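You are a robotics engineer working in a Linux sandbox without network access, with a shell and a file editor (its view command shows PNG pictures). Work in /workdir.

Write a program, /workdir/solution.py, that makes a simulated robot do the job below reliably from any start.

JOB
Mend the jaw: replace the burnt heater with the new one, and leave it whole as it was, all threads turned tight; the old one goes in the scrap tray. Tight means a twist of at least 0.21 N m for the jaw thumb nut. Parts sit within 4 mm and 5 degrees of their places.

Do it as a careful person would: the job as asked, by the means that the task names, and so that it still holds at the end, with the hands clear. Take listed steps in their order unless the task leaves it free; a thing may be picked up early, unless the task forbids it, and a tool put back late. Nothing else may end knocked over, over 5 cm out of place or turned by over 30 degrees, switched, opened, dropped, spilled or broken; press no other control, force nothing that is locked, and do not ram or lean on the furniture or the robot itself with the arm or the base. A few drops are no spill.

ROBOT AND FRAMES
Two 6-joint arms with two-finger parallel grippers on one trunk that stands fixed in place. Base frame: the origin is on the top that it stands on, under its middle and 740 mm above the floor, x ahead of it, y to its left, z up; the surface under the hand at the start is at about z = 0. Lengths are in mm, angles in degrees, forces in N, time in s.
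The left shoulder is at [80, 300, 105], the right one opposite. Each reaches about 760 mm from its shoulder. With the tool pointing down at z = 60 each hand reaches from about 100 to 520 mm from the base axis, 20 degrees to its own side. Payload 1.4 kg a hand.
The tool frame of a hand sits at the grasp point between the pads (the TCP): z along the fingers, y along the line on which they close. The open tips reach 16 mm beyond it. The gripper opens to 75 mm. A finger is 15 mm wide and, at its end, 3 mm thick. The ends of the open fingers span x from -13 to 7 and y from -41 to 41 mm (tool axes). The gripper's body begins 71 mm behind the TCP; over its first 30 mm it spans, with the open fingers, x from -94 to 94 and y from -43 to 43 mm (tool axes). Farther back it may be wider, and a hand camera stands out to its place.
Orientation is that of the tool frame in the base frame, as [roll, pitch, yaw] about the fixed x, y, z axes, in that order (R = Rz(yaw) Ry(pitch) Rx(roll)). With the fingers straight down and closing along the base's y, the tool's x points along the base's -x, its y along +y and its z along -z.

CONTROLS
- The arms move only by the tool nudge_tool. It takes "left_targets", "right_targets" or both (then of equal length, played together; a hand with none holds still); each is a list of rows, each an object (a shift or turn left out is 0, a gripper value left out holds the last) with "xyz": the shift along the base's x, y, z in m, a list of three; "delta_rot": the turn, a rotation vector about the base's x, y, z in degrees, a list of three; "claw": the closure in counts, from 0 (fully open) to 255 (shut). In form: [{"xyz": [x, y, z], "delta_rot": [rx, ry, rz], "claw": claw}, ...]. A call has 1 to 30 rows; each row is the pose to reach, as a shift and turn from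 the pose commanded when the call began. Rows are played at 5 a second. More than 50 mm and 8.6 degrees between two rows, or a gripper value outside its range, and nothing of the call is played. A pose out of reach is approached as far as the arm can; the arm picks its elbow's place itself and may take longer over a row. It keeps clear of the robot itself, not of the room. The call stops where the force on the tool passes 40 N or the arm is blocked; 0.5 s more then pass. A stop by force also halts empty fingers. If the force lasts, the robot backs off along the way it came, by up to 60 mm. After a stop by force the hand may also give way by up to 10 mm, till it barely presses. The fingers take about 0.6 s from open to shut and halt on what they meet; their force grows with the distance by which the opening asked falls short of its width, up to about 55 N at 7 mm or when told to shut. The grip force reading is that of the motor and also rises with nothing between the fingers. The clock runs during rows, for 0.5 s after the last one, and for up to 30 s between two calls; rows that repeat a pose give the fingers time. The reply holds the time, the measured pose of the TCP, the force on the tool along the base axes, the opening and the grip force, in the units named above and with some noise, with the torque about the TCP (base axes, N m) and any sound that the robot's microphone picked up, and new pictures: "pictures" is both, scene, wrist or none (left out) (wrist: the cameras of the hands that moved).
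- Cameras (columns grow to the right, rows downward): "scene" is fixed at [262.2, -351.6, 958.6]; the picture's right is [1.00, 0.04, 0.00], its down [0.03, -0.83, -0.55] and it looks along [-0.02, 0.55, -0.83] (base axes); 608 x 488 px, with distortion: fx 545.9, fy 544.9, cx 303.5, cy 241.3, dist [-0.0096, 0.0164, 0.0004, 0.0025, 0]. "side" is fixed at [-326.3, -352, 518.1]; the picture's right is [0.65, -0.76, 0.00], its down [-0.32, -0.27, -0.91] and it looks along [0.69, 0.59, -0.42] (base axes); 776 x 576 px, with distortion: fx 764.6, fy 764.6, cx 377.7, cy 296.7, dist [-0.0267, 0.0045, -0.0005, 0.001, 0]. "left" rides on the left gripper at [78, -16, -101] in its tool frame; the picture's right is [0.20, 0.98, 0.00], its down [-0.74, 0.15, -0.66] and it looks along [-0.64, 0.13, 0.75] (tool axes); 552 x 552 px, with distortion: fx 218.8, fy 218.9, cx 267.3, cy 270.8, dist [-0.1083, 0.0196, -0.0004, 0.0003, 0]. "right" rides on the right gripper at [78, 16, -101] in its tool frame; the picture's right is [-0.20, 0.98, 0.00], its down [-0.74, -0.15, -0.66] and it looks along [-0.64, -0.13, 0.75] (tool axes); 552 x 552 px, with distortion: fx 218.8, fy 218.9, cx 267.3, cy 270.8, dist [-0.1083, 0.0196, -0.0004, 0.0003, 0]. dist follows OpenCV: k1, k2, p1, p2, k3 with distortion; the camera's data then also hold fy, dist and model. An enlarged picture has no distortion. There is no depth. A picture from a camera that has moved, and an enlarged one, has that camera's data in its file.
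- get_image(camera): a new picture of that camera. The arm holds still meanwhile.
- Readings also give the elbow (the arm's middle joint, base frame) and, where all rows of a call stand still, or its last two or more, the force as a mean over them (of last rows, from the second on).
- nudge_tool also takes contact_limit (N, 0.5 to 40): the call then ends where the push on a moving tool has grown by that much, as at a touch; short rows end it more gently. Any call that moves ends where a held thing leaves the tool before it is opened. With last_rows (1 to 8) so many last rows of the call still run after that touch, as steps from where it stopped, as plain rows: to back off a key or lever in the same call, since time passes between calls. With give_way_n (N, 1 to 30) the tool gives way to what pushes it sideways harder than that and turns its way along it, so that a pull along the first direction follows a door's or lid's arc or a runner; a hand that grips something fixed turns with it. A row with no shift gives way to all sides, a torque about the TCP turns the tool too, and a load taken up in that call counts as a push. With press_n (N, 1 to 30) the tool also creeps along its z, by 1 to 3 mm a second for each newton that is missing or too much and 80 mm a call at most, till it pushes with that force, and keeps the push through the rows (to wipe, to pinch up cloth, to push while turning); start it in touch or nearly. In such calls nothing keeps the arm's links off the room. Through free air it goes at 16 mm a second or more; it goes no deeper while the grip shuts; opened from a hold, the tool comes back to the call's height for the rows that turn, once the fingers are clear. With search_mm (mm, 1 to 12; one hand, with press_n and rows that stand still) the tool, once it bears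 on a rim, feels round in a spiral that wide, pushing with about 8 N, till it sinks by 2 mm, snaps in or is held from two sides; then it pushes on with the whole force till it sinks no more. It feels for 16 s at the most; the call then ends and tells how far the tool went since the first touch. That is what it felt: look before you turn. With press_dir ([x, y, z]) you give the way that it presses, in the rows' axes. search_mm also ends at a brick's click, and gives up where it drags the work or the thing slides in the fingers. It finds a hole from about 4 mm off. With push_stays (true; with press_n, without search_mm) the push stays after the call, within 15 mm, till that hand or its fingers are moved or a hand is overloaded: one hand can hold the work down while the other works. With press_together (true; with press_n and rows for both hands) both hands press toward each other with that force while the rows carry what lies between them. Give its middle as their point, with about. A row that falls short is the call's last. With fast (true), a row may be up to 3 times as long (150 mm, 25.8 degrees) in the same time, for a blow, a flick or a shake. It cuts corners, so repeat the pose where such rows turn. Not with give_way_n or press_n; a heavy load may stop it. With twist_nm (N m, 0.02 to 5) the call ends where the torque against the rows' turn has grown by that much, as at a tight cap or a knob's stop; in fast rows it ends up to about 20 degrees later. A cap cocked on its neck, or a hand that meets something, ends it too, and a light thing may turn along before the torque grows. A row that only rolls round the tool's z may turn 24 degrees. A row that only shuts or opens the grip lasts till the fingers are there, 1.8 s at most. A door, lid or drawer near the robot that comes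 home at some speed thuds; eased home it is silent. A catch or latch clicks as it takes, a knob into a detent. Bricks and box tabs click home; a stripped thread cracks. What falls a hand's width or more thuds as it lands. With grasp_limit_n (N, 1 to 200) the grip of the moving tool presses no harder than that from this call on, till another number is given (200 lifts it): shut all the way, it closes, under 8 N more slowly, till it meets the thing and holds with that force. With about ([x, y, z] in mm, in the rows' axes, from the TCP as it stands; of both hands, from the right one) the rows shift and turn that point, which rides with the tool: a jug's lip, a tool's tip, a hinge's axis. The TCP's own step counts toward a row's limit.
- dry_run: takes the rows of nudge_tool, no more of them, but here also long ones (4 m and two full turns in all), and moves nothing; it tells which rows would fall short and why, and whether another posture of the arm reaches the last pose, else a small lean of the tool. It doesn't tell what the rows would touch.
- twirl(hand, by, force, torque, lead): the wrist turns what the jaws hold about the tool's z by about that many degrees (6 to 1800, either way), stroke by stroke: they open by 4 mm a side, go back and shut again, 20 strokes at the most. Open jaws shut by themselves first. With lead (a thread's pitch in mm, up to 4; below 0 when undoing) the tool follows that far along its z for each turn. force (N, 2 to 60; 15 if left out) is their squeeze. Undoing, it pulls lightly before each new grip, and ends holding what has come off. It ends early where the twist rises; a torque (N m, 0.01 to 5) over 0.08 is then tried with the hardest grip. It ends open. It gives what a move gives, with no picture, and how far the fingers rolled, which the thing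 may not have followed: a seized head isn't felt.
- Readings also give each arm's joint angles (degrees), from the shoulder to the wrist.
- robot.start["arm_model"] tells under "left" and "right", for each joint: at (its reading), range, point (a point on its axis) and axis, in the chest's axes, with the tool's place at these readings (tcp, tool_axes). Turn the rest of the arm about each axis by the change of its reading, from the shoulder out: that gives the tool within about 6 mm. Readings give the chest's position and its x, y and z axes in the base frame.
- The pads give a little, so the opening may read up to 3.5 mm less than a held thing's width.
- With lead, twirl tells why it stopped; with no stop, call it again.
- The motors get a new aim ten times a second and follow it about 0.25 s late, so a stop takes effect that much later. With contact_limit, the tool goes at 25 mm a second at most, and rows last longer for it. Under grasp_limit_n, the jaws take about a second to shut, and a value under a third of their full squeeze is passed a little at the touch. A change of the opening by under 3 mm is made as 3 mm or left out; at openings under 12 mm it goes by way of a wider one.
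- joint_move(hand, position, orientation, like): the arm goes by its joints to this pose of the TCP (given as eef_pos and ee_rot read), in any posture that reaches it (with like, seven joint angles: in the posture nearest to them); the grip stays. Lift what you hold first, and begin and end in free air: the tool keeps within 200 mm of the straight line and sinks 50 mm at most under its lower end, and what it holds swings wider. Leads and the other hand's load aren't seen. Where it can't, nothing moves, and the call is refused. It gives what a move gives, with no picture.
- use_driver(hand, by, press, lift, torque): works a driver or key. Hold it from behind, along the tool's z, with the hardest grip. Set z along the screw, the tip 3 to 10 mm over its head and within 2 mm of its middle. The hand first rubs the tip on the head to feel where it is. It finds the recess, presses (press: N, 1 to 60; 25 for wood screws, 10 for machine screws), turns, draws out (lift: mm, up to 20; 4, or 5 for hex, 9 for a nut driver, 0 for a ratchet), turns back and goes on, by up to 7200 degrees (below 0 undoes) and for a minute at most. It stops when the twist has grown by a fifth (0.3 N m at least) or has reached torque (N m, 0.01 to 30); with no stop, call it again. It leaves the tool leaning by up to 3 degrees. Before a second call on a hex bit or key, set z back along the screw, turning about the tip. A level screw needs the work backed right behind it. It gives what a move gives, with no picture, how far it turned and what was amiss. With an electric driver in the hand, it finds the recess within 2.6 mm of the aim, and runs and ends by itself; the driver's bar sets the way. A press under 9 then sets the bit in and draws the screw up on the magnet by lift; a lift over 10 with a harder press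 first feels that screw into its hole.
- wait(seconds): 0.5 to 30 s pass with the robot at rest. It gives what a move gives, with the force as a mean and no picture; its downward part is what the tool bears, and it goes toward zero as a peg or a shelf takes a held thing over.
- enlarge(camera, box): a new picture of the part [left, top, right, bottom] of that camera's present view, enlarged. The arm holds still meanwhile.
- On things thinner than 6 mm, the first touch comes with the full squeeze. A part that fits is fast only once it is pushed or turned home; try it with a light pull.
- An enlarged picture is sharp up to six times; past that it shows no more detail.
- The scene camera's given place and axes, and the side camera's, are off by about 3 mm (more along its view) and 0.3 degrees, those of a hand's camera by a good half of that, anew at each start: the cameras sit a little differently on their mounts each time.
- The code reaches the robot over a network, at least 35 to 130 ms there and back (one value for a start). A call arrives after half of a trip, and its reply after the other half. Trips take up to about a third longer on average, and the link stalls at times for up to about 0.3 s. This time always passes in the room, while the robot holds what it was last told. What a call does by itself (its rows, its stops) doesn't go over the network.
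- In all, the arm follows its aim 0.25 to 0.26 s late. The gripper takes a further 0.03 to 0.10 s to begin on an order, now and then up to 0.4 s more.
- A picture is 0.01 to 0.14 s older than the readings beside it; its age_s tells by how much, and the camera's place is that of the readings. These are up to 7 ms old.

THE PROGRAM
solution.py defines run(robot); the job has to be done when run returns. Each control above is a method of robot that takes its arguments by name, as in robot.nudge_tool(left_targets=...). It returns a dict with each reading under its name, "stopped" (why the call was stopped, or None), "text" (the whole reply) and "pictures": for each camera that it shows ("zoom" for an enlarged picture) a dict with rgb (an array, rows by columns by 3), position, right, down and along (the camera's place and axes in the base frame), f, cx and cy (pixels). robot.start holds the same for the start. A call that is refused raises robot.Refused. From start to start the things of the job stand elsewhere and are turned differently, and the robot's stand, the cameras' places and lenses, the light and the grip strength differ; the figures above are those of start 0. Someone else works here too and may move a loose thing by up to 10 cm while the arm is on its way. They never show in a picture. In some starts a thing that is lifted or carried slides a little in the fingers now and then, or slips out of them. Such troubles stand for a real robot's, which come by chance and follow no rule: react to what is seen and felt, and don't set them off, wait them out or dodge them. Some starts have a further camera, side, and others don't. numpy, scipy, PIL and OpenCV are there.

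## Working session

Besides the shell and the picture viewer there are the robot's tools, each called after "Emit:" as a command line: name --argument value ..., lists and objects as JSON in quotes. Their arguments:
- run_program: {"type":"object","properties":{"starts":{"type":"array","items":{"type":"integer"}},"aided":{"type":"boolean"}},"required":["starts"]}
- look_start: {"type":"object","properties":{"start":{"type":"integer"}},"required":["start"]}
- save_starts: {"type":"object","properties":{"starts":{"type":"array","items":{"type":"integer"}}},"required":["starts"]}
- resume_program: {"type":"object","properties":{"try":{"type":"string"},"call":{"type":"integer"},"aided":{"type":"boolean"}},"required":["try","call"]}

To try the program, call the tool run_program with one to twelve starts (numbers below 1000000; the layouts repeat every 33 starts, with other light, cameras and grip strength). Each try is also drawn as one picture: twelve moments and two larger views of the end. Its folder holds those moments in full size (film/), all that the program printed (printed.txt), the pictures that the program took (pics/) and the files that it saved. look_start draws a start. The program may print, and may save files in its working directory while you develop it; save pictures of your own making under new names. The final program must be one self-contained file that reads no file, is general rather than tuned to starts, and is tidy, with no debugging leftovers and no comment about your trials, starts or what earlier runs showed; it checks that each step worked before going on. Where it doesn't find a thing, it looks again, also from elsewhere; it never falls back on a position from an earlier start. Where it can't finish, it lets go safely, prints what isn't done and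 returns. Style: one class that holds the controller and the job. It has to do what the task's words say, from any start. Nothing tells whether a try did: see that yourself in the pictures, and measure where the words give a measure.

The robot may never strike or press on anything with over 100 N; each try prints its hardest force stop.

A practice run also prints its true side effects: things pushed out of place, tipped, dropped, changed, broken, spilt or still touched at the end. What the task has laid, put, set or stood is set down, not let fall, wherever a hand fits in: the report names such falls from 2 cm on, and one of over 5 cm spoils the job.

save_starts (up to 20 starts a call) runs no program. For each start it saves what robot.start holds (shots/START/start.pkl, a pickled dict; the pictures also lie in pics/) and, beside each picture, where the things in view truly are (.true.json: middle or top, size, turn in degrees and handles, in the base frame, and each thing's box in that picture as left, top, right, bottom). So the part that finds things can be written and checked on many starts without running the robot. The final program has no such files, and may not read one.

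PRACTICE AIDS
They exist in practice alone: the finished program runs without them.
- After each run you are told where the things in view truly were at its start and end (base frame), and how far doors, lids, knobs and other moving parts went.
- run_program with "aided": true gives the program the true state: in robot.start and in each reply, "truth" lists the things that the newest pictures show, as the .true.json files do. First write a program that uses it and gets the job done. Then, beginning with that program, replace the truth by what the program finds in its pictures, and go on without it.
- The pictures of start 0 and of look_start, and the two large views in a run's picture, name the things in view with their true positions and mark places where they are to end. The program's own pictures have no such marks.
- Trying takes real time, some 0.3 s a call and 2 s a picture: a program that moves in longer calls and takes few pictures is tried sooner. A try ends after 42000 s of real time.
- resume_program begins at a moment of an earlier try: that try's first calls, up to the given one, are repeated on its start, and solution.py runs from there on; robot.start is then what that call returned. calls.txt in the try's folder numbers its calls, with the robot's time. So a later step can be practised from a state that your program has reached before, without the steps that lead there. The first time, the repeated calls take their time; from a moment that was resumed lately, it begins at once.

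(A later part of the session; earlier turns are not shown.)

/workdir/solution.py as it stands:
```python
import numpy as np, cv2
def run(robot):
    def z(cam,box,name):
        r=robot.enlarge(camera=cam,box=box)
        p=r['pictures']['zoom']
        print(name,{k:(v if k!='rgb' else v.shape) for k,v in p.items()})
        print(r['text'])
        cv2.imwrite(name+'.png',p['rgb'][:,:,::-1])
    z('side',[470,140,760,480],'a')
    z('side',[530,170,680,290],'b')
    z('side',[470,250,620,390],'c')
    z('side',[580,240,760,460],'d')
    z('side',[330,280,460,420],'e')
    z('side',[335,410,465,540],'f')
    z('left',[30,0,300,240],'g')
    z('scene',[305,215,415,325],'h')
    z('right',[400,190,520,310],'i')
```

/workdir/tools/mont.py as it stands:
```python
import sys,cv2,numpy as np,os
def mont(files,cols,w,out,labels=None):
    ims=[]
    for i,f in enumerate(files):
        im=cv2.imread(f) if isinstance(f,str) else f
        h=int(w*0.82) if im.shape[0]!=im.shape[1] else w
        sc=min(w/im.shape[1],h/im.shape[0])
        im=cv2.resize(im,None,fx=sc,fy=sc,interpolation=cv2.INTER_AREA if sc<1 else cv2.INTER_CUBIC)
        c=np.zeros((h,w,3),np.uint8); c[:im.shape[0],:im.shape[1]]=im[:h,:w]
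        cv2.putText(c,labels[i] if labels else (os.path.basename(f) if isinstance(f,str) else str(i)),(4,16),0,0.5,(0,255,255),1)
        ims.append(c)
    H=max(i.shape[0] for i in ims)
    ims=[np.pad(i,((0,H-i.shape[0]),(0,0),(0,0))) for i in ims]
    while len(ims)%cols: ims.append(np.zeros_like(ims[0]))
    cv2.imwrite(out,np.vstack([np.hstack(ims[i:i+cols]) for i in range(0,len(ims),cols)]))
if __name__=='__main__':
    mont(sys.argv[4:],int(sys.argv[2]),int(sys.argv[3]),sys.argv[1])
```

View /workdir/view/m1.png

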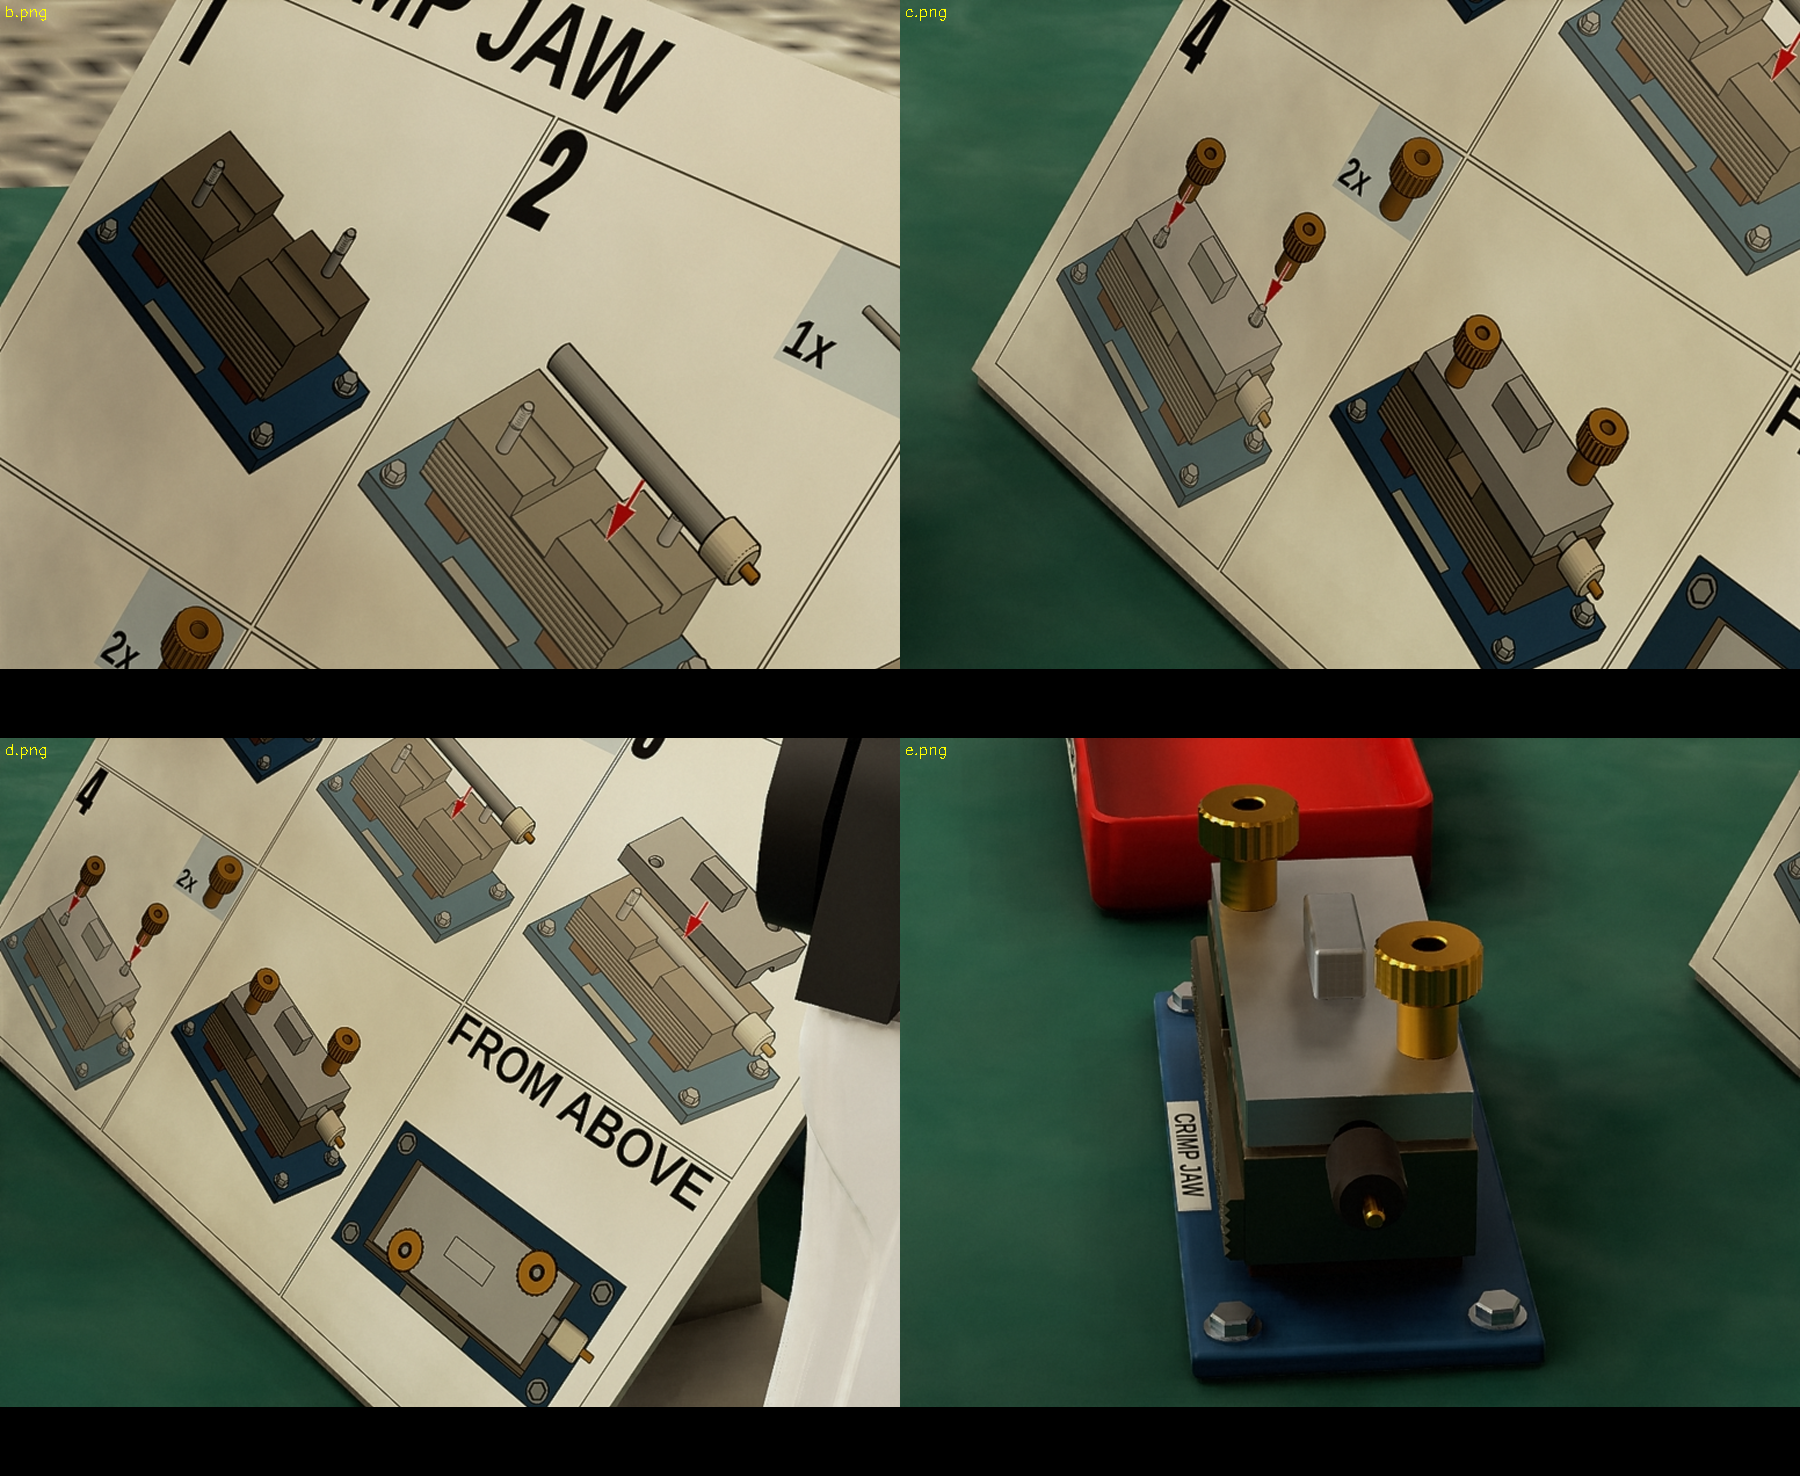

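View /workdir/view/m2.png

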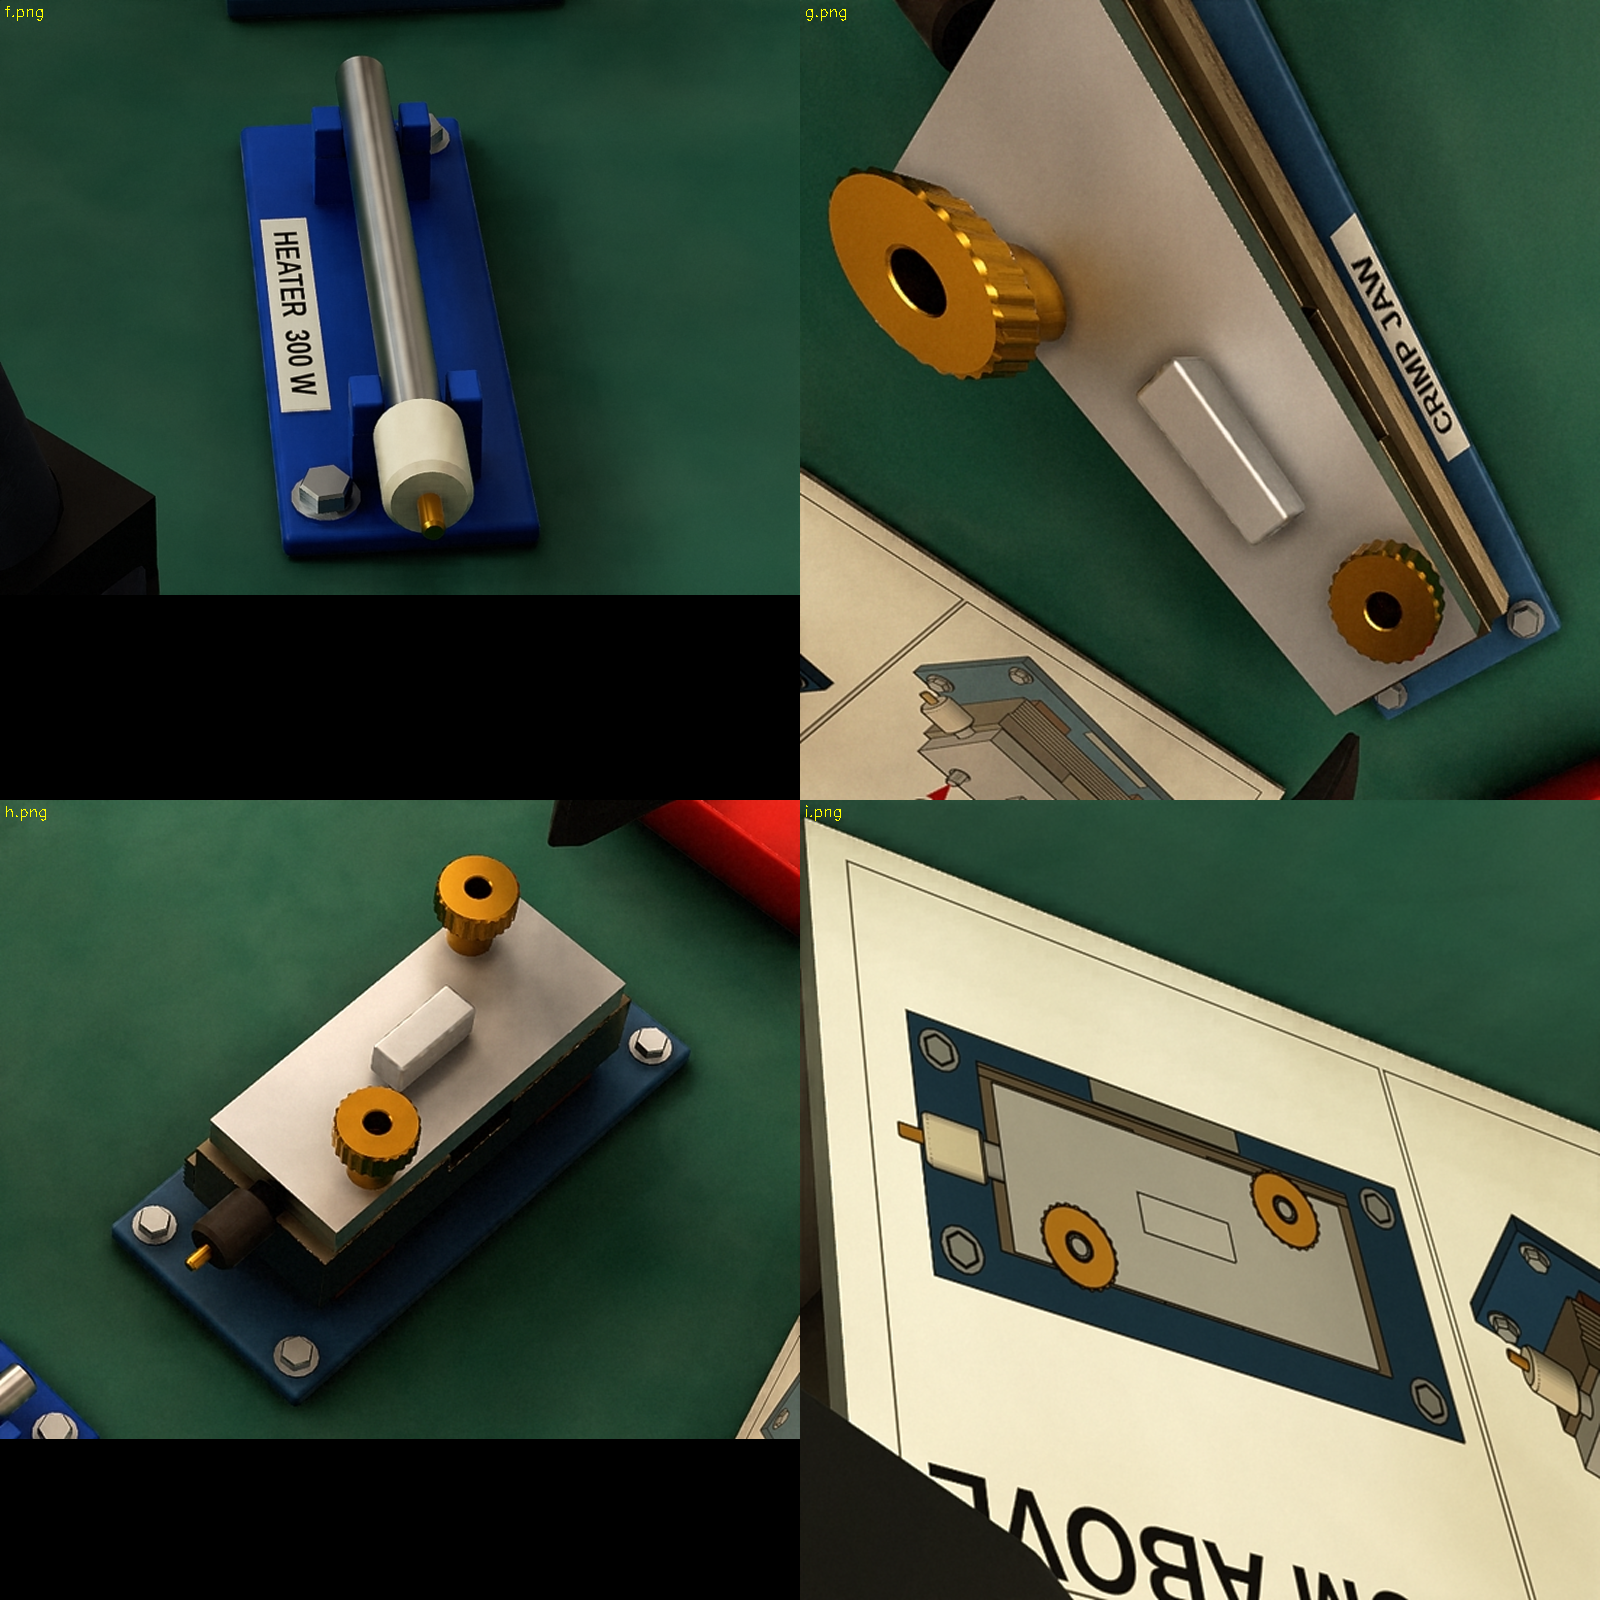

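```bash
cd /workdir; mkdir -p exp; cat > exp/base.py <<'E'
import numpy as np, cv2, pickle, math
from scipy.spatial.transform import Rotation as Rot
np.set_printoptions(precision=2,suppress=True,linewidth=200)
def rz(a): return Rot.from_euler('z',a,degrees=True).as_matrix()
def ry(a): return Rot.from_euler('y',a,degrees=True).as_matrix()
def rx(a): return Rot.from_euler('x',a,degrees=True).as_matrix()
DOWN=np.diag([-1.,1,-1])
def rv(R): return Rot.from_matrix(R).as_rotvec(degrees=True)
class X:
    def __init__(s,robot,hand):
        s.r=robot; s.h=hand; s.last=robot.start; s.log=[]
    def pose(s):
        return np.array(s.last[s.h+'_eef_pos']),Rot.from_euler('xyz',s.last[s.h+'_ee_rot'],degrees=True).as_matrix()
    def call(s,name,tag='',**k):
        r=getattr(s.r,name)(**k)
        if s.h+'_eef_pos' in r: s.last=r
        s.log.append((name,tag,k,r))
        return r
    def show(s,tag=''):
        l=s.last;h=s.h
        print(tag,'t',l['clock'],'p',l[h+'_eef_pos'],'r',l[h+'_ee_rot'],'F',l[h+'_force'],'T',l[h+'_torque'],'w',l[h+'_gripper_width'],l[h+'_grasp_force'],'stop',l['stopped'])
    def shift(s,d,rot=(0,0,0),claw=None,step=25,astep=6,hold=0,tag='',**k):
        d=np.array(d,float);rot=np.array(rot,float)
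        n=max(1,int(math.ceil(max(np.linalg.norm(d)/step,np.linalg.norm(rot)/astep))))
        n=min(n,30-hold)
        rows=[dict(xyz=list(d*min(i,n)/n/1000),delta_rot=list(rot*min(i,n)/n)) for i in range(1,n+1+hold)]
        if claw is not None:
            for r in rows: r['claw']=claw
        return s.call('nudge_tool',tag,**{s.h+'_targets':rows},**k)
    def goto(s,p,R,it=1,**k):
        for i in range(it):
            p0,R0=s.pose()
            s.shift(np.array(p)-p0,rv(R@R0.T),**k)
        p0,R0=s.pose()
        return np.array(p)-p0,rv(R@R0.T)
    def pic(s,tag=''):
        return s.call('get_image',tag,camera=s.h)['pictures'][s.h]
    def zoom(s,box,cam=None,tag=''):
        return s.call('enlarge',tag,camera=cam or s.h,box=[int(b) for b in box])['pictures']['zoom']
    def save(s): pickle.dump((s.r.start,s.log),open('log.pkl','wb'))
E
cat > exp/e1.py <<'E'
def run(robot):
    x=X(robot,'right')
    J=rz(-45); o=np.array([357,-138,0.])
    W=lambda p:o+J@np.array(p,float)
    x.shift([0,0,40]); x.show(); print(x.last['text'])
    for p,yaw,lean in [((0,0,150),0,0),((0,0,115),0,0),((45,20,112),45,0),((-45,-20,112),45,0),((0,0,120),90,0),((0,10,130),135,0),((0,0,130),160,0),((0,0,130),90,-20),((130,-10,100),45,0),((235,-15,80),0,-15),((235,-15,55),0,-15),((220,-15,80),70,-15)]:
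        R=J@rz(yaw)@ry(lean)@DOWN
        for i in range(3):
            e=x.goto(W(p),R); print(p,yaw,i,e[0],e[1],x.last['right_force'],x.last['right_torque'],x.last['stopped'])
        print(x.last['right_joint angles'])
        r=x.call('get_image',camera='right')
        x.zoom([130,60,410,340])
    print(r.keys(), r['text'], r.get('truth'))
    x.save()
E
cat exp/base.py exp/e1.py > solution.py
```

```text
(no output)
```

Emit:
run_program --starts '[1]' --aided true

```text
start 1: the program ran to its end; ended at 44 s after 61 calls; force stops 0; side effects: none; picture: runs/005_start1/film.png
truly, at the start (base frame, mm): new heater middle [520.0, -323.0, 26.0], turned 45.0 degrees; clamp bar middle [357.0, -138.0, 65.0], turned -45.0 degrees; jaw thumb nut middle [311.0, -120.0, 79.0], turned -45.0 degrees; jaw thumb nut middle [403.0, -156.0, 79.0], turned -45.0 degrees; burnt heater middle [375.0, -156.0, 50.0], turned 56.0 degrees; scrap tray top [159.0, 46.0, 4.0], turned -43.0 degrees; leaflet middle [494.0, 4.0, 133.0], turned -46.0 degrees; scrap tray middle [159.0, 46.0, 18.0], turned -43.0 degrees
truly, at the end (base frame, mm): new heater middle [520.0, -323.0, 26.0], turned 45.0 degrees; clamp bar middle [357.0, -138.0, 65.0], turned -45.0 degrees; jaw thumb nut middle [311.0, -120.0, 79.0], turned -45.0 degrees; jaw thumb nut middle [403.0, -156.0, 79.0], turned -45.0 degrees; burnt heater middle [375.0, -156.0, 50.0], turned 56.0 degrees; scrap tray top [159.0, 46.0, 4.0], turned -43.0 degrees; leaflet middle [494.0, 4.0, 133.0], turned -46.0 degrees; scrap tray middle [159.0, 46.0, 18.0], turned -43.0 degrees
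 45 0 [ 0.25 -1.29 -1.3 ] [-0.3  0.6 -0.2] [-2.9, 0.5, -1.4] [0.03, -0.01, -0.01] None
(130, -10, 100) 45 1 [-0.45 -0.49  0.2 ] [ 0.  -0.   0.1] [-1.7, -0.2, 0.4] [0.04, -0.01, 0.01] None
(130, -10, 100) 45 2 [-0.25 -0.49 -0.1 ] [ 0.  -0.   0.1] [-1.1, 0.0, -1.4] [-0.01, 0.0, 0.01] None
[8.5, 37.2, 0.0, 60.8, 81.9, 90.0, 8.5]
(235, -15, 80) 0 0 [ 0.56 -0.28 -0.1 ] [-0.08 -0.35 -0.05] [-2.9, -0.8, -0.8] [0.02, 0.04, 0.04] None
(235, -15, 80) 0 1 [0.36 0.32 2.1 ] [-0.07 -0.21  0.13] [2.7, -0.6, 0.4] [-0.02, 0.04, 0.01] None
(235, -15, 80) 0 2 [-0.84  0.72  0.4 ] [-0.14  0.14  0.05] [-1.9, -0.3, -0.3] [-0.01, -0.05, -0.01] None
[-1.9, 39.2, 0.0, 61.2, 68.4, 100.1, 42.2]
(235, -15, 55) 0 0 [ 0.36 -0.08 -1.6 ] [ 0.21 -0.2  -0.02] [1.7, 0.2, 0.6] [0.0, 0.01, 0.03] None
(235, -15, 55) 0 1 [0.36 0.32 0.1 ] [ 0.21 -0.07  0.15] [3.3, -0.1, -0.1] [-0.01, 0.05, 0.04] None
(235, -15, 55) 0 2 [-0.04  0.62  0.6 ] [-0.21  0.07  0.25] [2.0, -0.6, 0.3] [-0.01, 0.02, -0.01] None
[-2.0, 38.9, 0.0, 67.4, 62.5, 100.0, 42.3]
(220, -15, 80) 70 0 [-2.04  0.23 -1.1 ] [-0.08  0.18  0.1 ] [-1.8, -0.1, -0.2] [-0.03, -0.02, -0.04] None
(220, -15, 80) 70 1 [1.56 0.53 1.  ] [-0.09 -0.26  0.05] [0.4, -0.2, 0.3] [-0.03, -0.04, -0.01] None
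(220, -15, 80) 70 2 [-0.54 -0.17 -1.  ] [-0.08  0.18  0.1 ] [-3.6, 0.8, -0.5] [-0.03, 0.0, 0.02] None
[-0.6, 35.1, 0.0, 67.7, 63.4, 83.5, -24.8]
dict_keys(['stopped', 'text', 'taken', 'truth', 'pictures']) taken [{'name': 'new heater', 'centre': [520.0, -323.0, 26.0], 'size': [19.0, 19.0, 163.0], 'yaw': 45.0, 'tilt': 90, 'foot_top_z': [15.0, 37.0]}, {'name': 'clamp bar', 'centre': [357.0, -138.0, 65.0], 'size': [140.0, 58.0, 29.0], 'yaw': -45.0, 'tilt': 0, 'foot_top_z': [50.0, 79.0]}, {'name': 'jaw thumb nut', 'centre': [311.0, -120.0, 79.0], 'size': [28.0, 28.0, 30.0], 'yaw': -45.0, 'tilt': 0, 'foot_top_z': [64.0, 94.0]}, {'name': 'jaw thumb nut', 'centre': [403.0, -156.0, 79.0], 'size': [28.0, 28.0, 30.0], 'yaw': -45.0, 'tilt': 0, 'foot_top_z': [64.0, 94.0]}, {'name': 'burnt heater', 'centre': [375.0, -156.0, 50.0], 'size': [19.0, 19.0, 163.0], 'yaw': 56.0, 'tilt': 90, 'foot_top_z': [40.0, 59.0]}, {'name': 'scrap tray', 'top': [159.0, 46.0, 4.0], 'size': [200.0, 100.0], 'yaw': -43.0}, {'name': 'leaflet', 'centre': [494.0, 4.0, 133.0], 'size': [420.0, 193.0, 265.0], 'yaw': -46.0, 'tilt': 0, 'foot_top_z': [0.0, 265.0]}, {'name': 'scrap tray', 'centre': [159.0, 46.0, 18.0], 'size': [210.0, 110.0, 35.0], 'yaw': -43.0, 'tilt': 0, 'foot_top_z': [0.0, 35.0]}]
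```

```bash
cd /workdir; head -60 runs/005_start1/printed.txt | cut -c1-150; ls runs/005_start1/pics | grep png | tr '\n' ' '; python3 tools/mont.py view/m1.png 4 500 $(ls runs/005_start1/pics/*right.png | tail -12)
```

```text
 t 1.0 p [404.5, -297.7, 154.5] r [179.8, 1.9, 179.7] F [-1.3, 0.3, -0.4] T [-0.01, -0.07, -0.01] w 75.1 0.0 stop None
clock: 1.0
left_eef_pos: [399.6, 296.8, 121.0]
left_ee_rot: [-179.6, 0.4, -179.8]
left_force: [-0.8, -0.1, -0.1]
left_torque: [0.0, 0.03, 0.01]
left_gripper_width: 75.1
left_grasp_force: 0.2
left_joint angles: [0.3, 24.7, 0.0, 75.3, 79.6, 89.6, 0.5]
left_elbow: [190.1, 298.8, 345.0]
right_eef_pos: [404.5, -297.7, 154.5]
right_ee_rot: [179.8, 1.9, 179.7]
right_force: [-1.3, 0.3, -0.4]
right_torque: [-0.01, -0.07, -0.01]
right_gripper_width: 75.1
right_grasp_force: 0.0
right_joint angles: [0.2, 25.5, 0.0, 66.1, 86.4, 89.9, 0.5]
right_elbow: [194.1, -299.1, 343.0]
right hand out of reach, approached as far as the arm can: row 2 (row 2: joint 4 at its end (1 is at the shoulder); short by 15.0 mm and 0.0 degrees)
right joints allow a turn about the tool's z of: [120.0, -120.0]
chest position: [-0.0, 0.0, 104.9]
chest axes: [[1.0, 0.0, 0.0], [0.0, 1.0, 0.0], [0.0, 0.0, 1.0]]
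(0, 0, 150) 0 0 [ 6.4  1.6 -1.3] [-0.63 -1.06 -0.2 ] [2.2, 0.8, 1.1] [0.01, 0.0, 0.01] None
(0, 0, 150) 0 1 [ 1.5 -0.4 -0.7] [-0.21 -0.21  0.1 ] [-2.0, -0.5, -0.5] [0.04, 0.01, 0.01] None
(0, 0, 150) 0 2 [-0.3 -1.2 -0.3] [-0.35  0.07  0.  ] [-0.2, -1.4, 0.2] [-0.02, 0.02, -0.02] None
[21.8, 18.4, 0.0, 77.4, 84.0, 89.7, 66.8]
(0, 0, 115) 0 0 [-1.1 -0.3  0.4] [ 0.07 -0.21  0.1 ] [1.1, 1.3, -0.3] [0.03, 0.02, 0.02] None
(0, 0, 115) 0 1 [-1.  -0.2  0.4] [ 0.07 -0.21  0.1 ] [1.5, 0.4, 0.2] [0.05, 0.0, 0.0] None
(0, 0, 115) 0 2 [0.4 0.4 0. ] [0.07 0.35 0.1 ] [1.2, 0.3, 0.0] [0.0, 0.0, -0.01] None
[21.8, 17.5, 0.0, 86.5, 75.7, 90.2, 66.9]
(45, 20, 112) 45 0 [-0.94  0.82 -0.8 ] [-0.3  0.7  0.1] [-1.6, -0.3, -0.5] [0.01, -0.03, -0.03] None
(45, 20, 112) 45 1 [-0.04 -0.58 -0.6 ] [-0.1 -0.  -0.1] [-1.1, -1.5, -0.9] [0.03, 0.02, -0.01] None
(45, 20, 112) 45 2 [ 0.36 -0.08 -0.1 ] [ 0.  -0.1 -0.1] [-0.2, -0.3, 0.1] [0.02, 0.03, 0.0] None
[20.5, 32.6, 0.0, 65.6, 81.9, 89.9, 20.4]
(-45, -20, 112) 45 0 [1.94 1.18 2.3 ] [ 0.2 -0.6 -0.6] [0.9, 0.5, 0.1] [-0.01, -0.04, 0.0] None
(-45, -20, 112) 45 1 [-0.06 -0.92 -0.2 ] [-0.2  0.2  0.1] [0.6, 0.5, 0.5] [0.0, 0.0, 0.03] None
(-45, -20, 112) 45 2 [-1.56 -0.32 -0.5 ] [0.  0.2 0.4] [-0.8, -0.2, -0.1] [-0.01, -0.07, -0.01] None
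[31.3, 16.3, 0.0, 88.7, 74.8, 90.1, 31.6]
(0, 0, 120) 90 0 [0.4 0.  0.4] [0.   0.28 0.3 ] [-1.0, -1.3, -1.7] [-0.01, 0.0, 0.01] None
(0, 0, 120) 90 1 [0.2 0.1 0.4] [ 0.21 -0.07  0.1 ] [-1.4, -0.6, -0.1] [0.0, -0.03, -0.01] None
(0, 0, 120) 90 2 [-0.2  0.2  0. ] [ 0.14  0.   -0.2 ] [-1.6, -0.8, -1.2] [0.02, 0.02, -0.02] None
[30.5, 24.5, 0.0, 75.9, 79.7, 90.2, -14.7]
(0, 10, 130) 135 0 [-0.33 -0.13  0.2 ] [ 0.2 -0.1  0. ] [1.3, 0.8, 0.5] [0.01, 0.01, -0.02] None
(0, 10, 130) 135 1 [-0.23 -0.03  0.1 ] [ 0.2 -0.2  0.1] [1.3, 0.4, 0.1] [0.0, -0.03, -0.04] None
(0, 10, 130) 135 2 [ 0.07  0.67 -0.2 ] [-0.1 -0.2 -0.1] [0.9, 2.0, 0.2] [-0.01, 0.03, -0.01] None
[34.9, 22.3, 0.0, 76.6, 81.2, 89.8, -55.3]
(0, 0, 130) 160 0 [-0.3  0.1 -0.1] [-0.27  0.1   0.1 ] [-0.6, -0.3, -0.2] [0.03, -0.03, -0.01] None
(0, 0, 130) 160 1 [-0.2 -0.3 -0.4] [-0.27  0.1   0.  ] [-0.8, 0.2, 0.2] [0.04, 0.0, -0.03] None
(0, 0, 130) 160 2 [-0.1 -0.6 -0.4] [-0.04  0.09 -0.2 ] [-0.5, -0.5, -1.2] [0.02, -0.01, -0.01] None
[36.0, 15.8, 0.0, 85.3, 78.8, 90.0, -79.1]
(0, 0, 130) 90 0 [ 1.4  0.2 -0.2] [ 0.35 -0.35 -0.4 ] [1.8, 0.6, 1.0] [-0.03, 0.03, 0.03] None
(0, 0, 130) 90 1 [-0.2  0.5  0.4] [-0. -0. -0.] [0.1, 0.0, 0.8] [-0.03, 0.04, 0.01] None
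(0, 0, 130) 90 2 [-0.2  0.5  0.2] [-0. -0. -0.] [1.0, 0.5, -0.3] [0.0, -0.02, 0.04] None
[27.7, 5.8, 0.0, 97.2, 57.8, 84.2, -16.2]
(130, -10, 100) 45 0 [ 0.25 -1.29 -1.3 ] [-0.3  0.6 -0.2] [-2.9, 0.5, -1.4] [0.03, -0.01, -0.01] None
(130, -10, 100) 45 1 [-0.45 -0.49  0.2 ] [ 0.  -0.   0.1] [-1.7, -0.2, 0.4] [0.04, -0.01, 0.01] None
(130, -10, 100) 45 2 [-0.25 -0.49 -0.1 ] [ 0.  -0.   0.1] [-1.1, 0.0, -1.4] [-0.01, 0.0, 0.01] None
[8.5, 37.2, 0.0, 60.8, 81.9, 90.0, 8.5]
(235, -15, 80) 0 0 [ 0.56 -0.28 -0.1 ] [-0.08 -0.35 -0.05] [-2.9, -0.8, -0.8] [0.02, 0.04, 0.04] None
(235, -15, 80) 0 1 [0.36 0.32 2.1 ] [-0.07 -0.21  0.13] [2.7, -0.6, 0.4] [-0.02, 0.04, 0.01] None
000_left.png 000_right.png 000_scene.png 000_side.png 005_right.png 006_zoom.png 011_right.png 012_zoom.png 017_right.png 018_zoom.png 022_right.png 023_zoom.png 028_right.png 029_zoom.png 034_right.png 035_zoom.png 039_right.png 040_zoom.png 045_right.png 046_zoom.png 051_right.png 052_zoom.png 056_right.png 057_zoom.png 062_right.png 063_zoom.png 068_right.png 069_zoom.png 
```

View /workdir/view/m1.png

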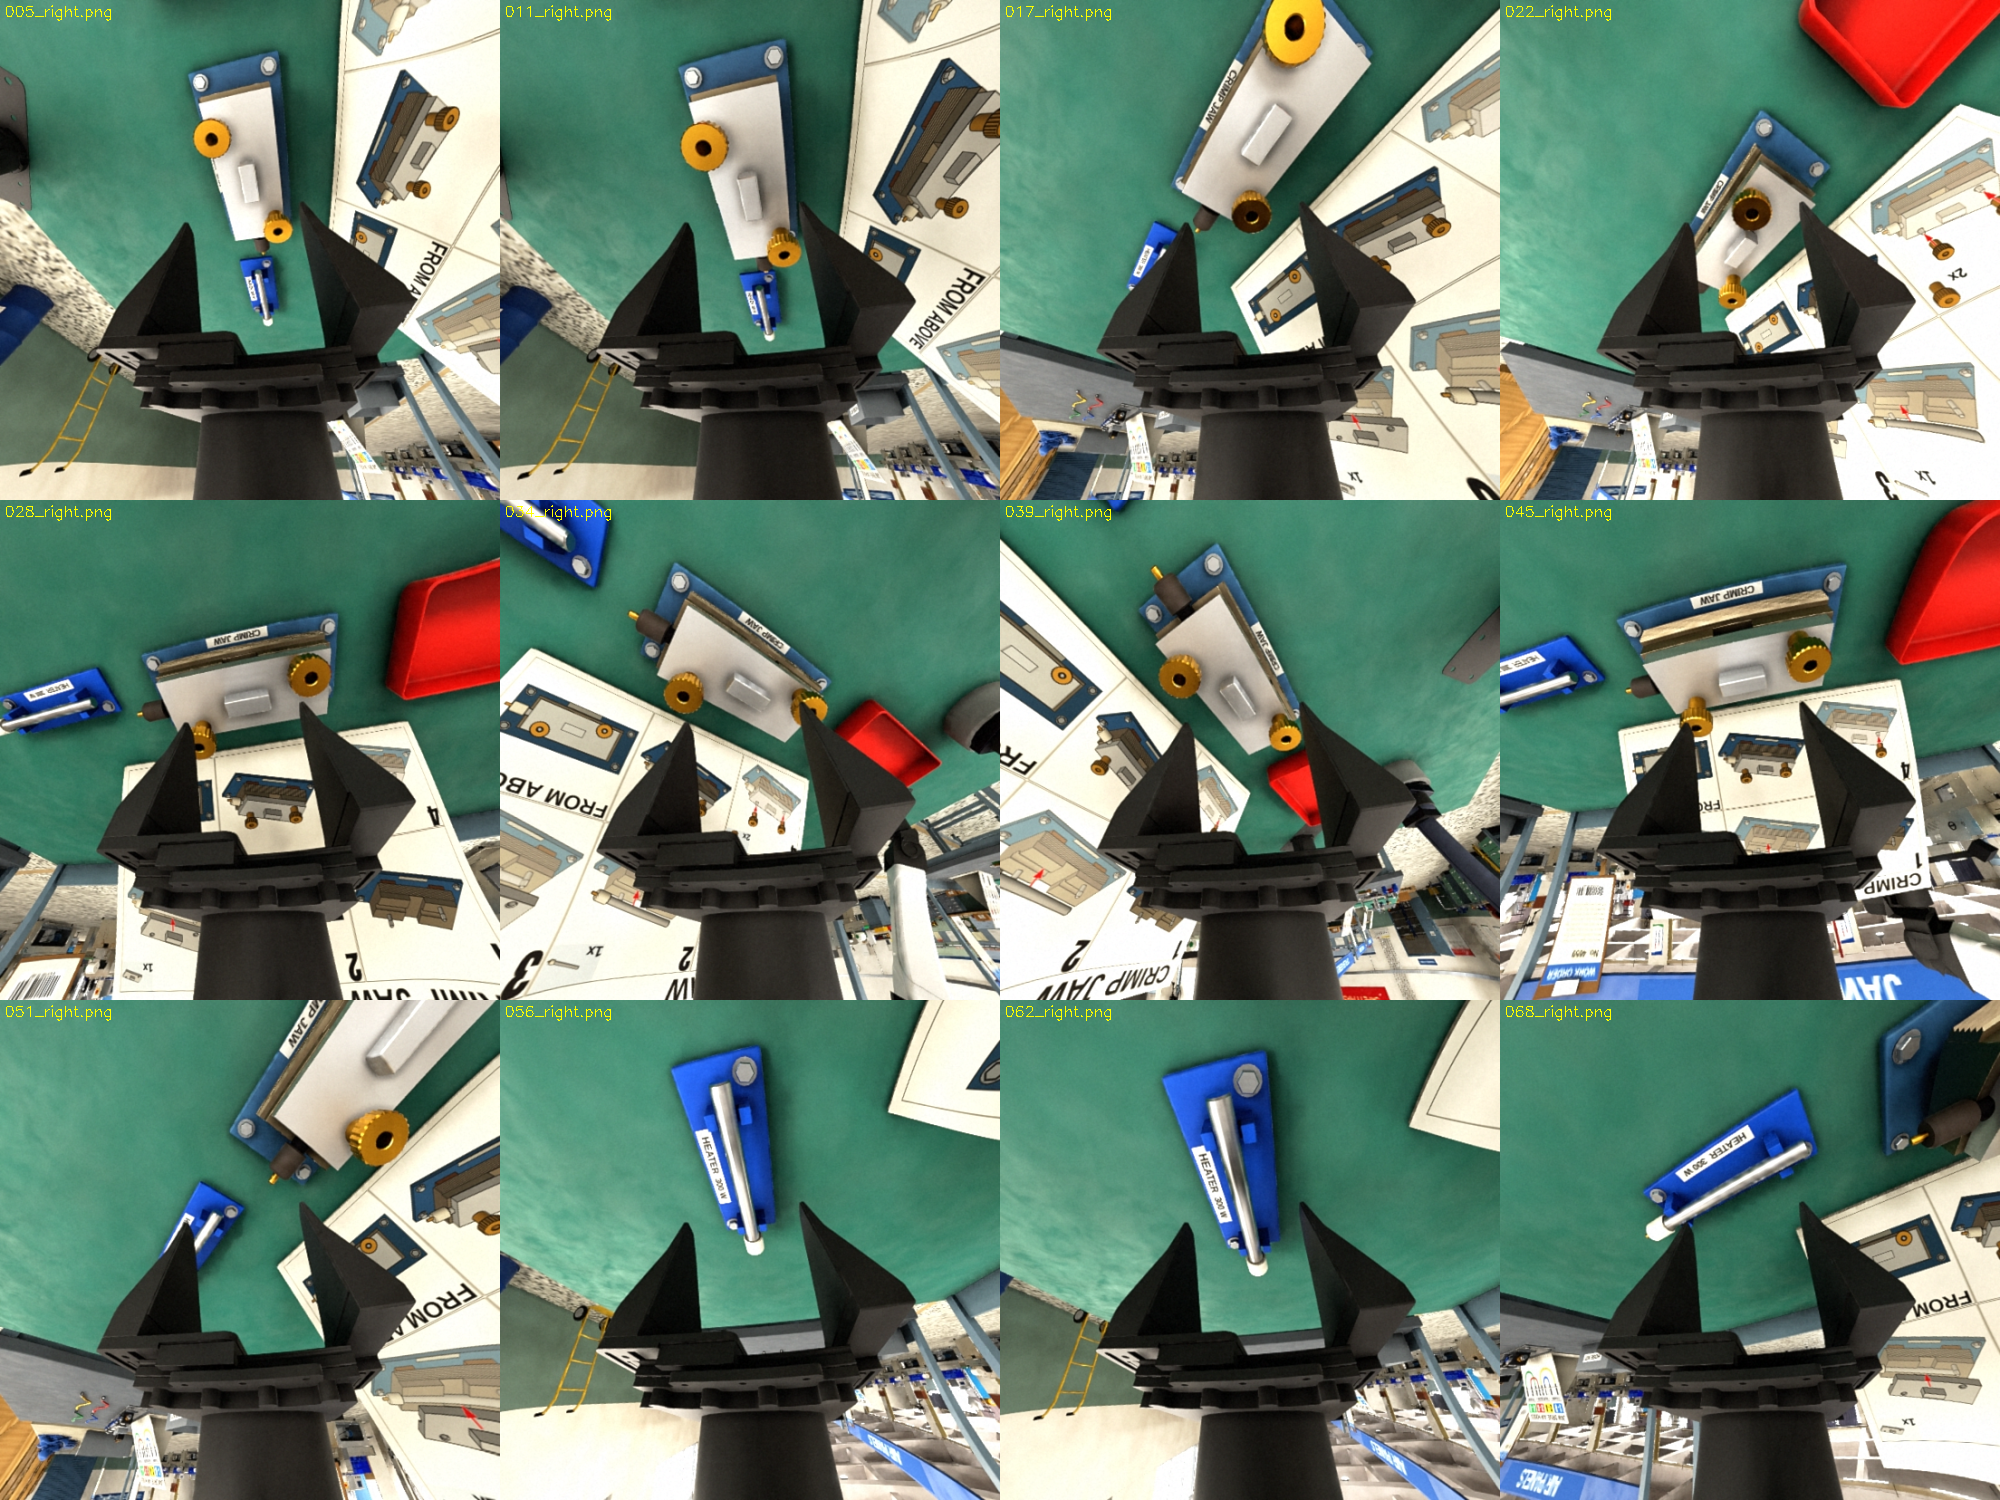

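```bash
cd /workdir; cat > tools/bp.py <<'E'
import json,numpy as np,cv2
from scipy.optimize import least_squares
np.set_printoptions(precision=1,suppress=True)
c,s=np.cos(np.radians(-135)),np.sin(np.radians(-135))
J=np.array([[c,-s,0],[s,c,0],[0,0,1]]);o=np.array([357,209,0.])
def cam(n):
    d=json.load(open(f'runs/004_start0/pics/00{n}_zoom.json'))
    R=J.T@np.array([d['right'],d['down'],d['along']]).T
    return dict(R=R,p=J.T@(np.array(d['position'])-o),f=d['f'],c=np.array([d['cx'],d['cy']]))
def proj(C,P):
    q=(np.array(P)-C['p'])@C['R']; return q[...,:2]/q[...,2:]*C['f']+C['c']
def bp(C,uv,ax,val):
    r=C['R']@np.r_[(np.array(uv)-C['c'])/C['f'],1]; return C['p']+r*(val-C['p'][ax])/r[ax]
def fix(C,P,uv):
    p0=C['p'].copy()
    def f(d):
        C['p']=p0+d; return np.r_[(proj(C,P)-uv).ravel(),d*0.1]
    r=least_squares(f,np.zeros(3)); f(r.x); print('fix',r.x,r.fun)
H=cam(8); h=lambda u,v:np.array([u,v-800])/(800/608)
fix(H,[(70,-29,64),(70,29,64),(-70,29,64),(45,20,94),(-45,-20,94)],np.array([h(211,1120),h(331,1231),h(625,985),h(377,1123),h(478,887)]))
for n,uv,z in [('plate',(113,1226),8),('plate',(296,1396),8),('plate',(690,1050),8),('bolt',(154,1219),14),('bolt',(296,1351),14),('bolt',(650,1040),14),('grip',(372,1051),79),('grip',(399,1073),79),('grip',(474,1008),79),('grip',(447,986),79),('body',(332,1259),48),('body',(198,1141),48),('body',(631,1000),48),('pin',(191,1264),50)]:
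    print(n,bp(H,h(*uv),2,z))
E=cam(5); e=lambda u,v:np.array([u-900,v-738])/(900/776)
fix(E,[(70,-29,64),(70,29,64),(-70,29,64),(45,20,94),(-45,-20,94)],np.array([e(1247,1099),e(1473,1092),e(1412,856),e(1429,943),e(1248,803)]))
for n,uv,ax,v in [('barbot',(1250,1146),0,70),('barbot',(1472,1137),0,70),('body',(1243,1159),0,72),('body',(1478,1151),0,72),('bodybot',(1476,1254),0,72),('face',(1228,1200),0,72),('face',(1228,1258),0,72),('plate',(1194,1358),2,8),('plate',(1545,1346),2,8),('platebot',(1195,1378),2,0),('plate',(1154,993),2,8),('bolt',(1231,1312),2,14),('bolt',(1498,1300),2,14),('label',(1168,1103),2,8),('label',(1199,1101),2,8),('label',(1211,1210),2,8),('label',(1178,1212),2,8),('nuthead',(1429,1007),0,59),('shank',(1398,1045),0,45),('shank',(1457,1045),0,45),('hole',(1411,943),2,94),('hole',(1447,943),2,94),('pin',(1375,1219),1,0),('foot',(1462,1272),0,60)]:
    print(n,bp(E,e(*uv),ax,v))
F=cam(6); F['p']=E['p']; f=lambda u,v:np.array([u,v])/(800/776)
for n,uv,ax,v in [('rest',(241,129),2,6),('rest',(459,118),2,6),('rest',(539,524),2,6),('rest',(283,540),2,6),('restbot',(285,556),2,0),('bolt',(323,481),2,12),('bolt',(428,126),2,12),('post',(312,109),2,28),('post',(338,107),2,28),('post',(399,104),2,28),('post',(427,102),2,28),('post',(430,120),2,28),('post',(349,377),2,28),('post',(380,375),2,28),('post',(446,371),2,28),('post',(478,369),2,28),('post',(482,393),2,28),('rod',(336,75),2,26),('rod',(383,72),2,26),('rodend',(359,56),2,32),('head',(381,498),2,26),('head',(474,494),2,26),('pin',(434,531),2,26),('headstart',(415,398),2,35.5),('label',(260,220),2,6),('label',(306,218),2,6),('label',(330,409),2,6),('label',(282,412),2,6)]:
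    print(n,bp(F,f(*uv),ax,v))
E
python3 tools/bp.py; python3 tools/mont.py view/m1.png 3 660 runs/005_start1/pics/{012,018,029,040,052,069}_zoom.png
```

```text
fix [ 0.6 -0.3  7.3] [-1.6 -0.9  2.7  1.3 -0.2 -0.5 -0.7 -0.6 -0.3  0.8  0.1 -0.   0.7]
plate [ 99.3 -43.1   8. ]
plate [98.7 44.7  8. ]
plate [-99.3  44.7   8. ]
bolt [ 89.5 -33.2  14. ]
bolt [89.3 34.9 14. ]
bolt [-88.6  34.1  14. ]
grip [19.3 -5.1 79. ]
grip [18.9  6.8 79. ]
grip [-17.5   6.2  79. ]
grip [-17.3  -5.8  79. ]
body [70.6 29.9 48. ]
body [ 71.7 -31.7  48. ]
body [-76.3  29.4  48. ]
pin [106.3   0.7  50. ]
fix [-0.9  1.7 -2.2] [-1.   0.4  0.2 -0.7  0.   0.4 -0.  -0.1  0.8  0.  -0.1  0.2 -0.2]
barbot [ 70.  -28.   50.5]
barbot [70.  29.  50.7]
body [ 72.  -29.9  47.9]
body [72.  30.3 47.6]
bodybot [72.  30.6 16.9]
face [ 72.  -33.8  36. ]
face [ 72.  -33.9  18.7]
plate [101.6 -44.5   8. ]
plate [102.8  44.4   8. ]
platebot [ 98.5 -44.1   0. ]
plate [-98.  -45.1   8. ]
bolt [ 90.4 -34.4  14. ]
bolt [89.9 34.  14. ]
label [-30.  -44.3   8. ]
label [-30.5 -35.5   8. ]
label [ 29.8 -35.8   8. ]
label [ 30.2 -44.7   8. ]
nuthead [59.  18.6 82.9]
shank [45.  12.4 64.6]
shank [45.  27.9 64. ]
hole [44.6 15.4 94. ]
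hole [45.3 24.6 94. ]
pin [109.1  -0.   51.1]
foot [60.  28.7  4.1]
rest [157.7 -44.7   6. ]
rest [157.1  10.2   6. ]
rest [305.3   9.9   6. ]
rest [306.1 -44.7   6. ]
restbot [304.3 -44.2   0. ]
bolt [295.4 -35.4  12. ]
bolt [168.4   1.1  12. ]
post [181.9 -28.8  28. ]
post [181.6 -22.5  28. ]
post [181.4  -7.7  28. ]
post [181.1  -0.8  28. ]
post [188.6  -0.9  28. ]
post [281.5 -28.7  28. ]
post [281.3 -22.   28. ]
post [281.1  -7.6  28. ]
post [280.9  -0.7  28. ]
post [288.8  -0.8  28. ]
rod [165.2 -21.6  26. ]
rod [164.7  -9.9  26. ]
rodend [166.2 -16.   32. ]
head [317.7 -25.3  26. ]
head [317.9  -6.   26. ]
pin [328.3 -15.5  26. ]
headstart [298.4 -16.3  35.5]
label [195.2 -42.4   6. ]
label [195.3 -31.3   6. ]
label [265.1 -31.3   6. ]
label [265.3 -42.    6. ]
```

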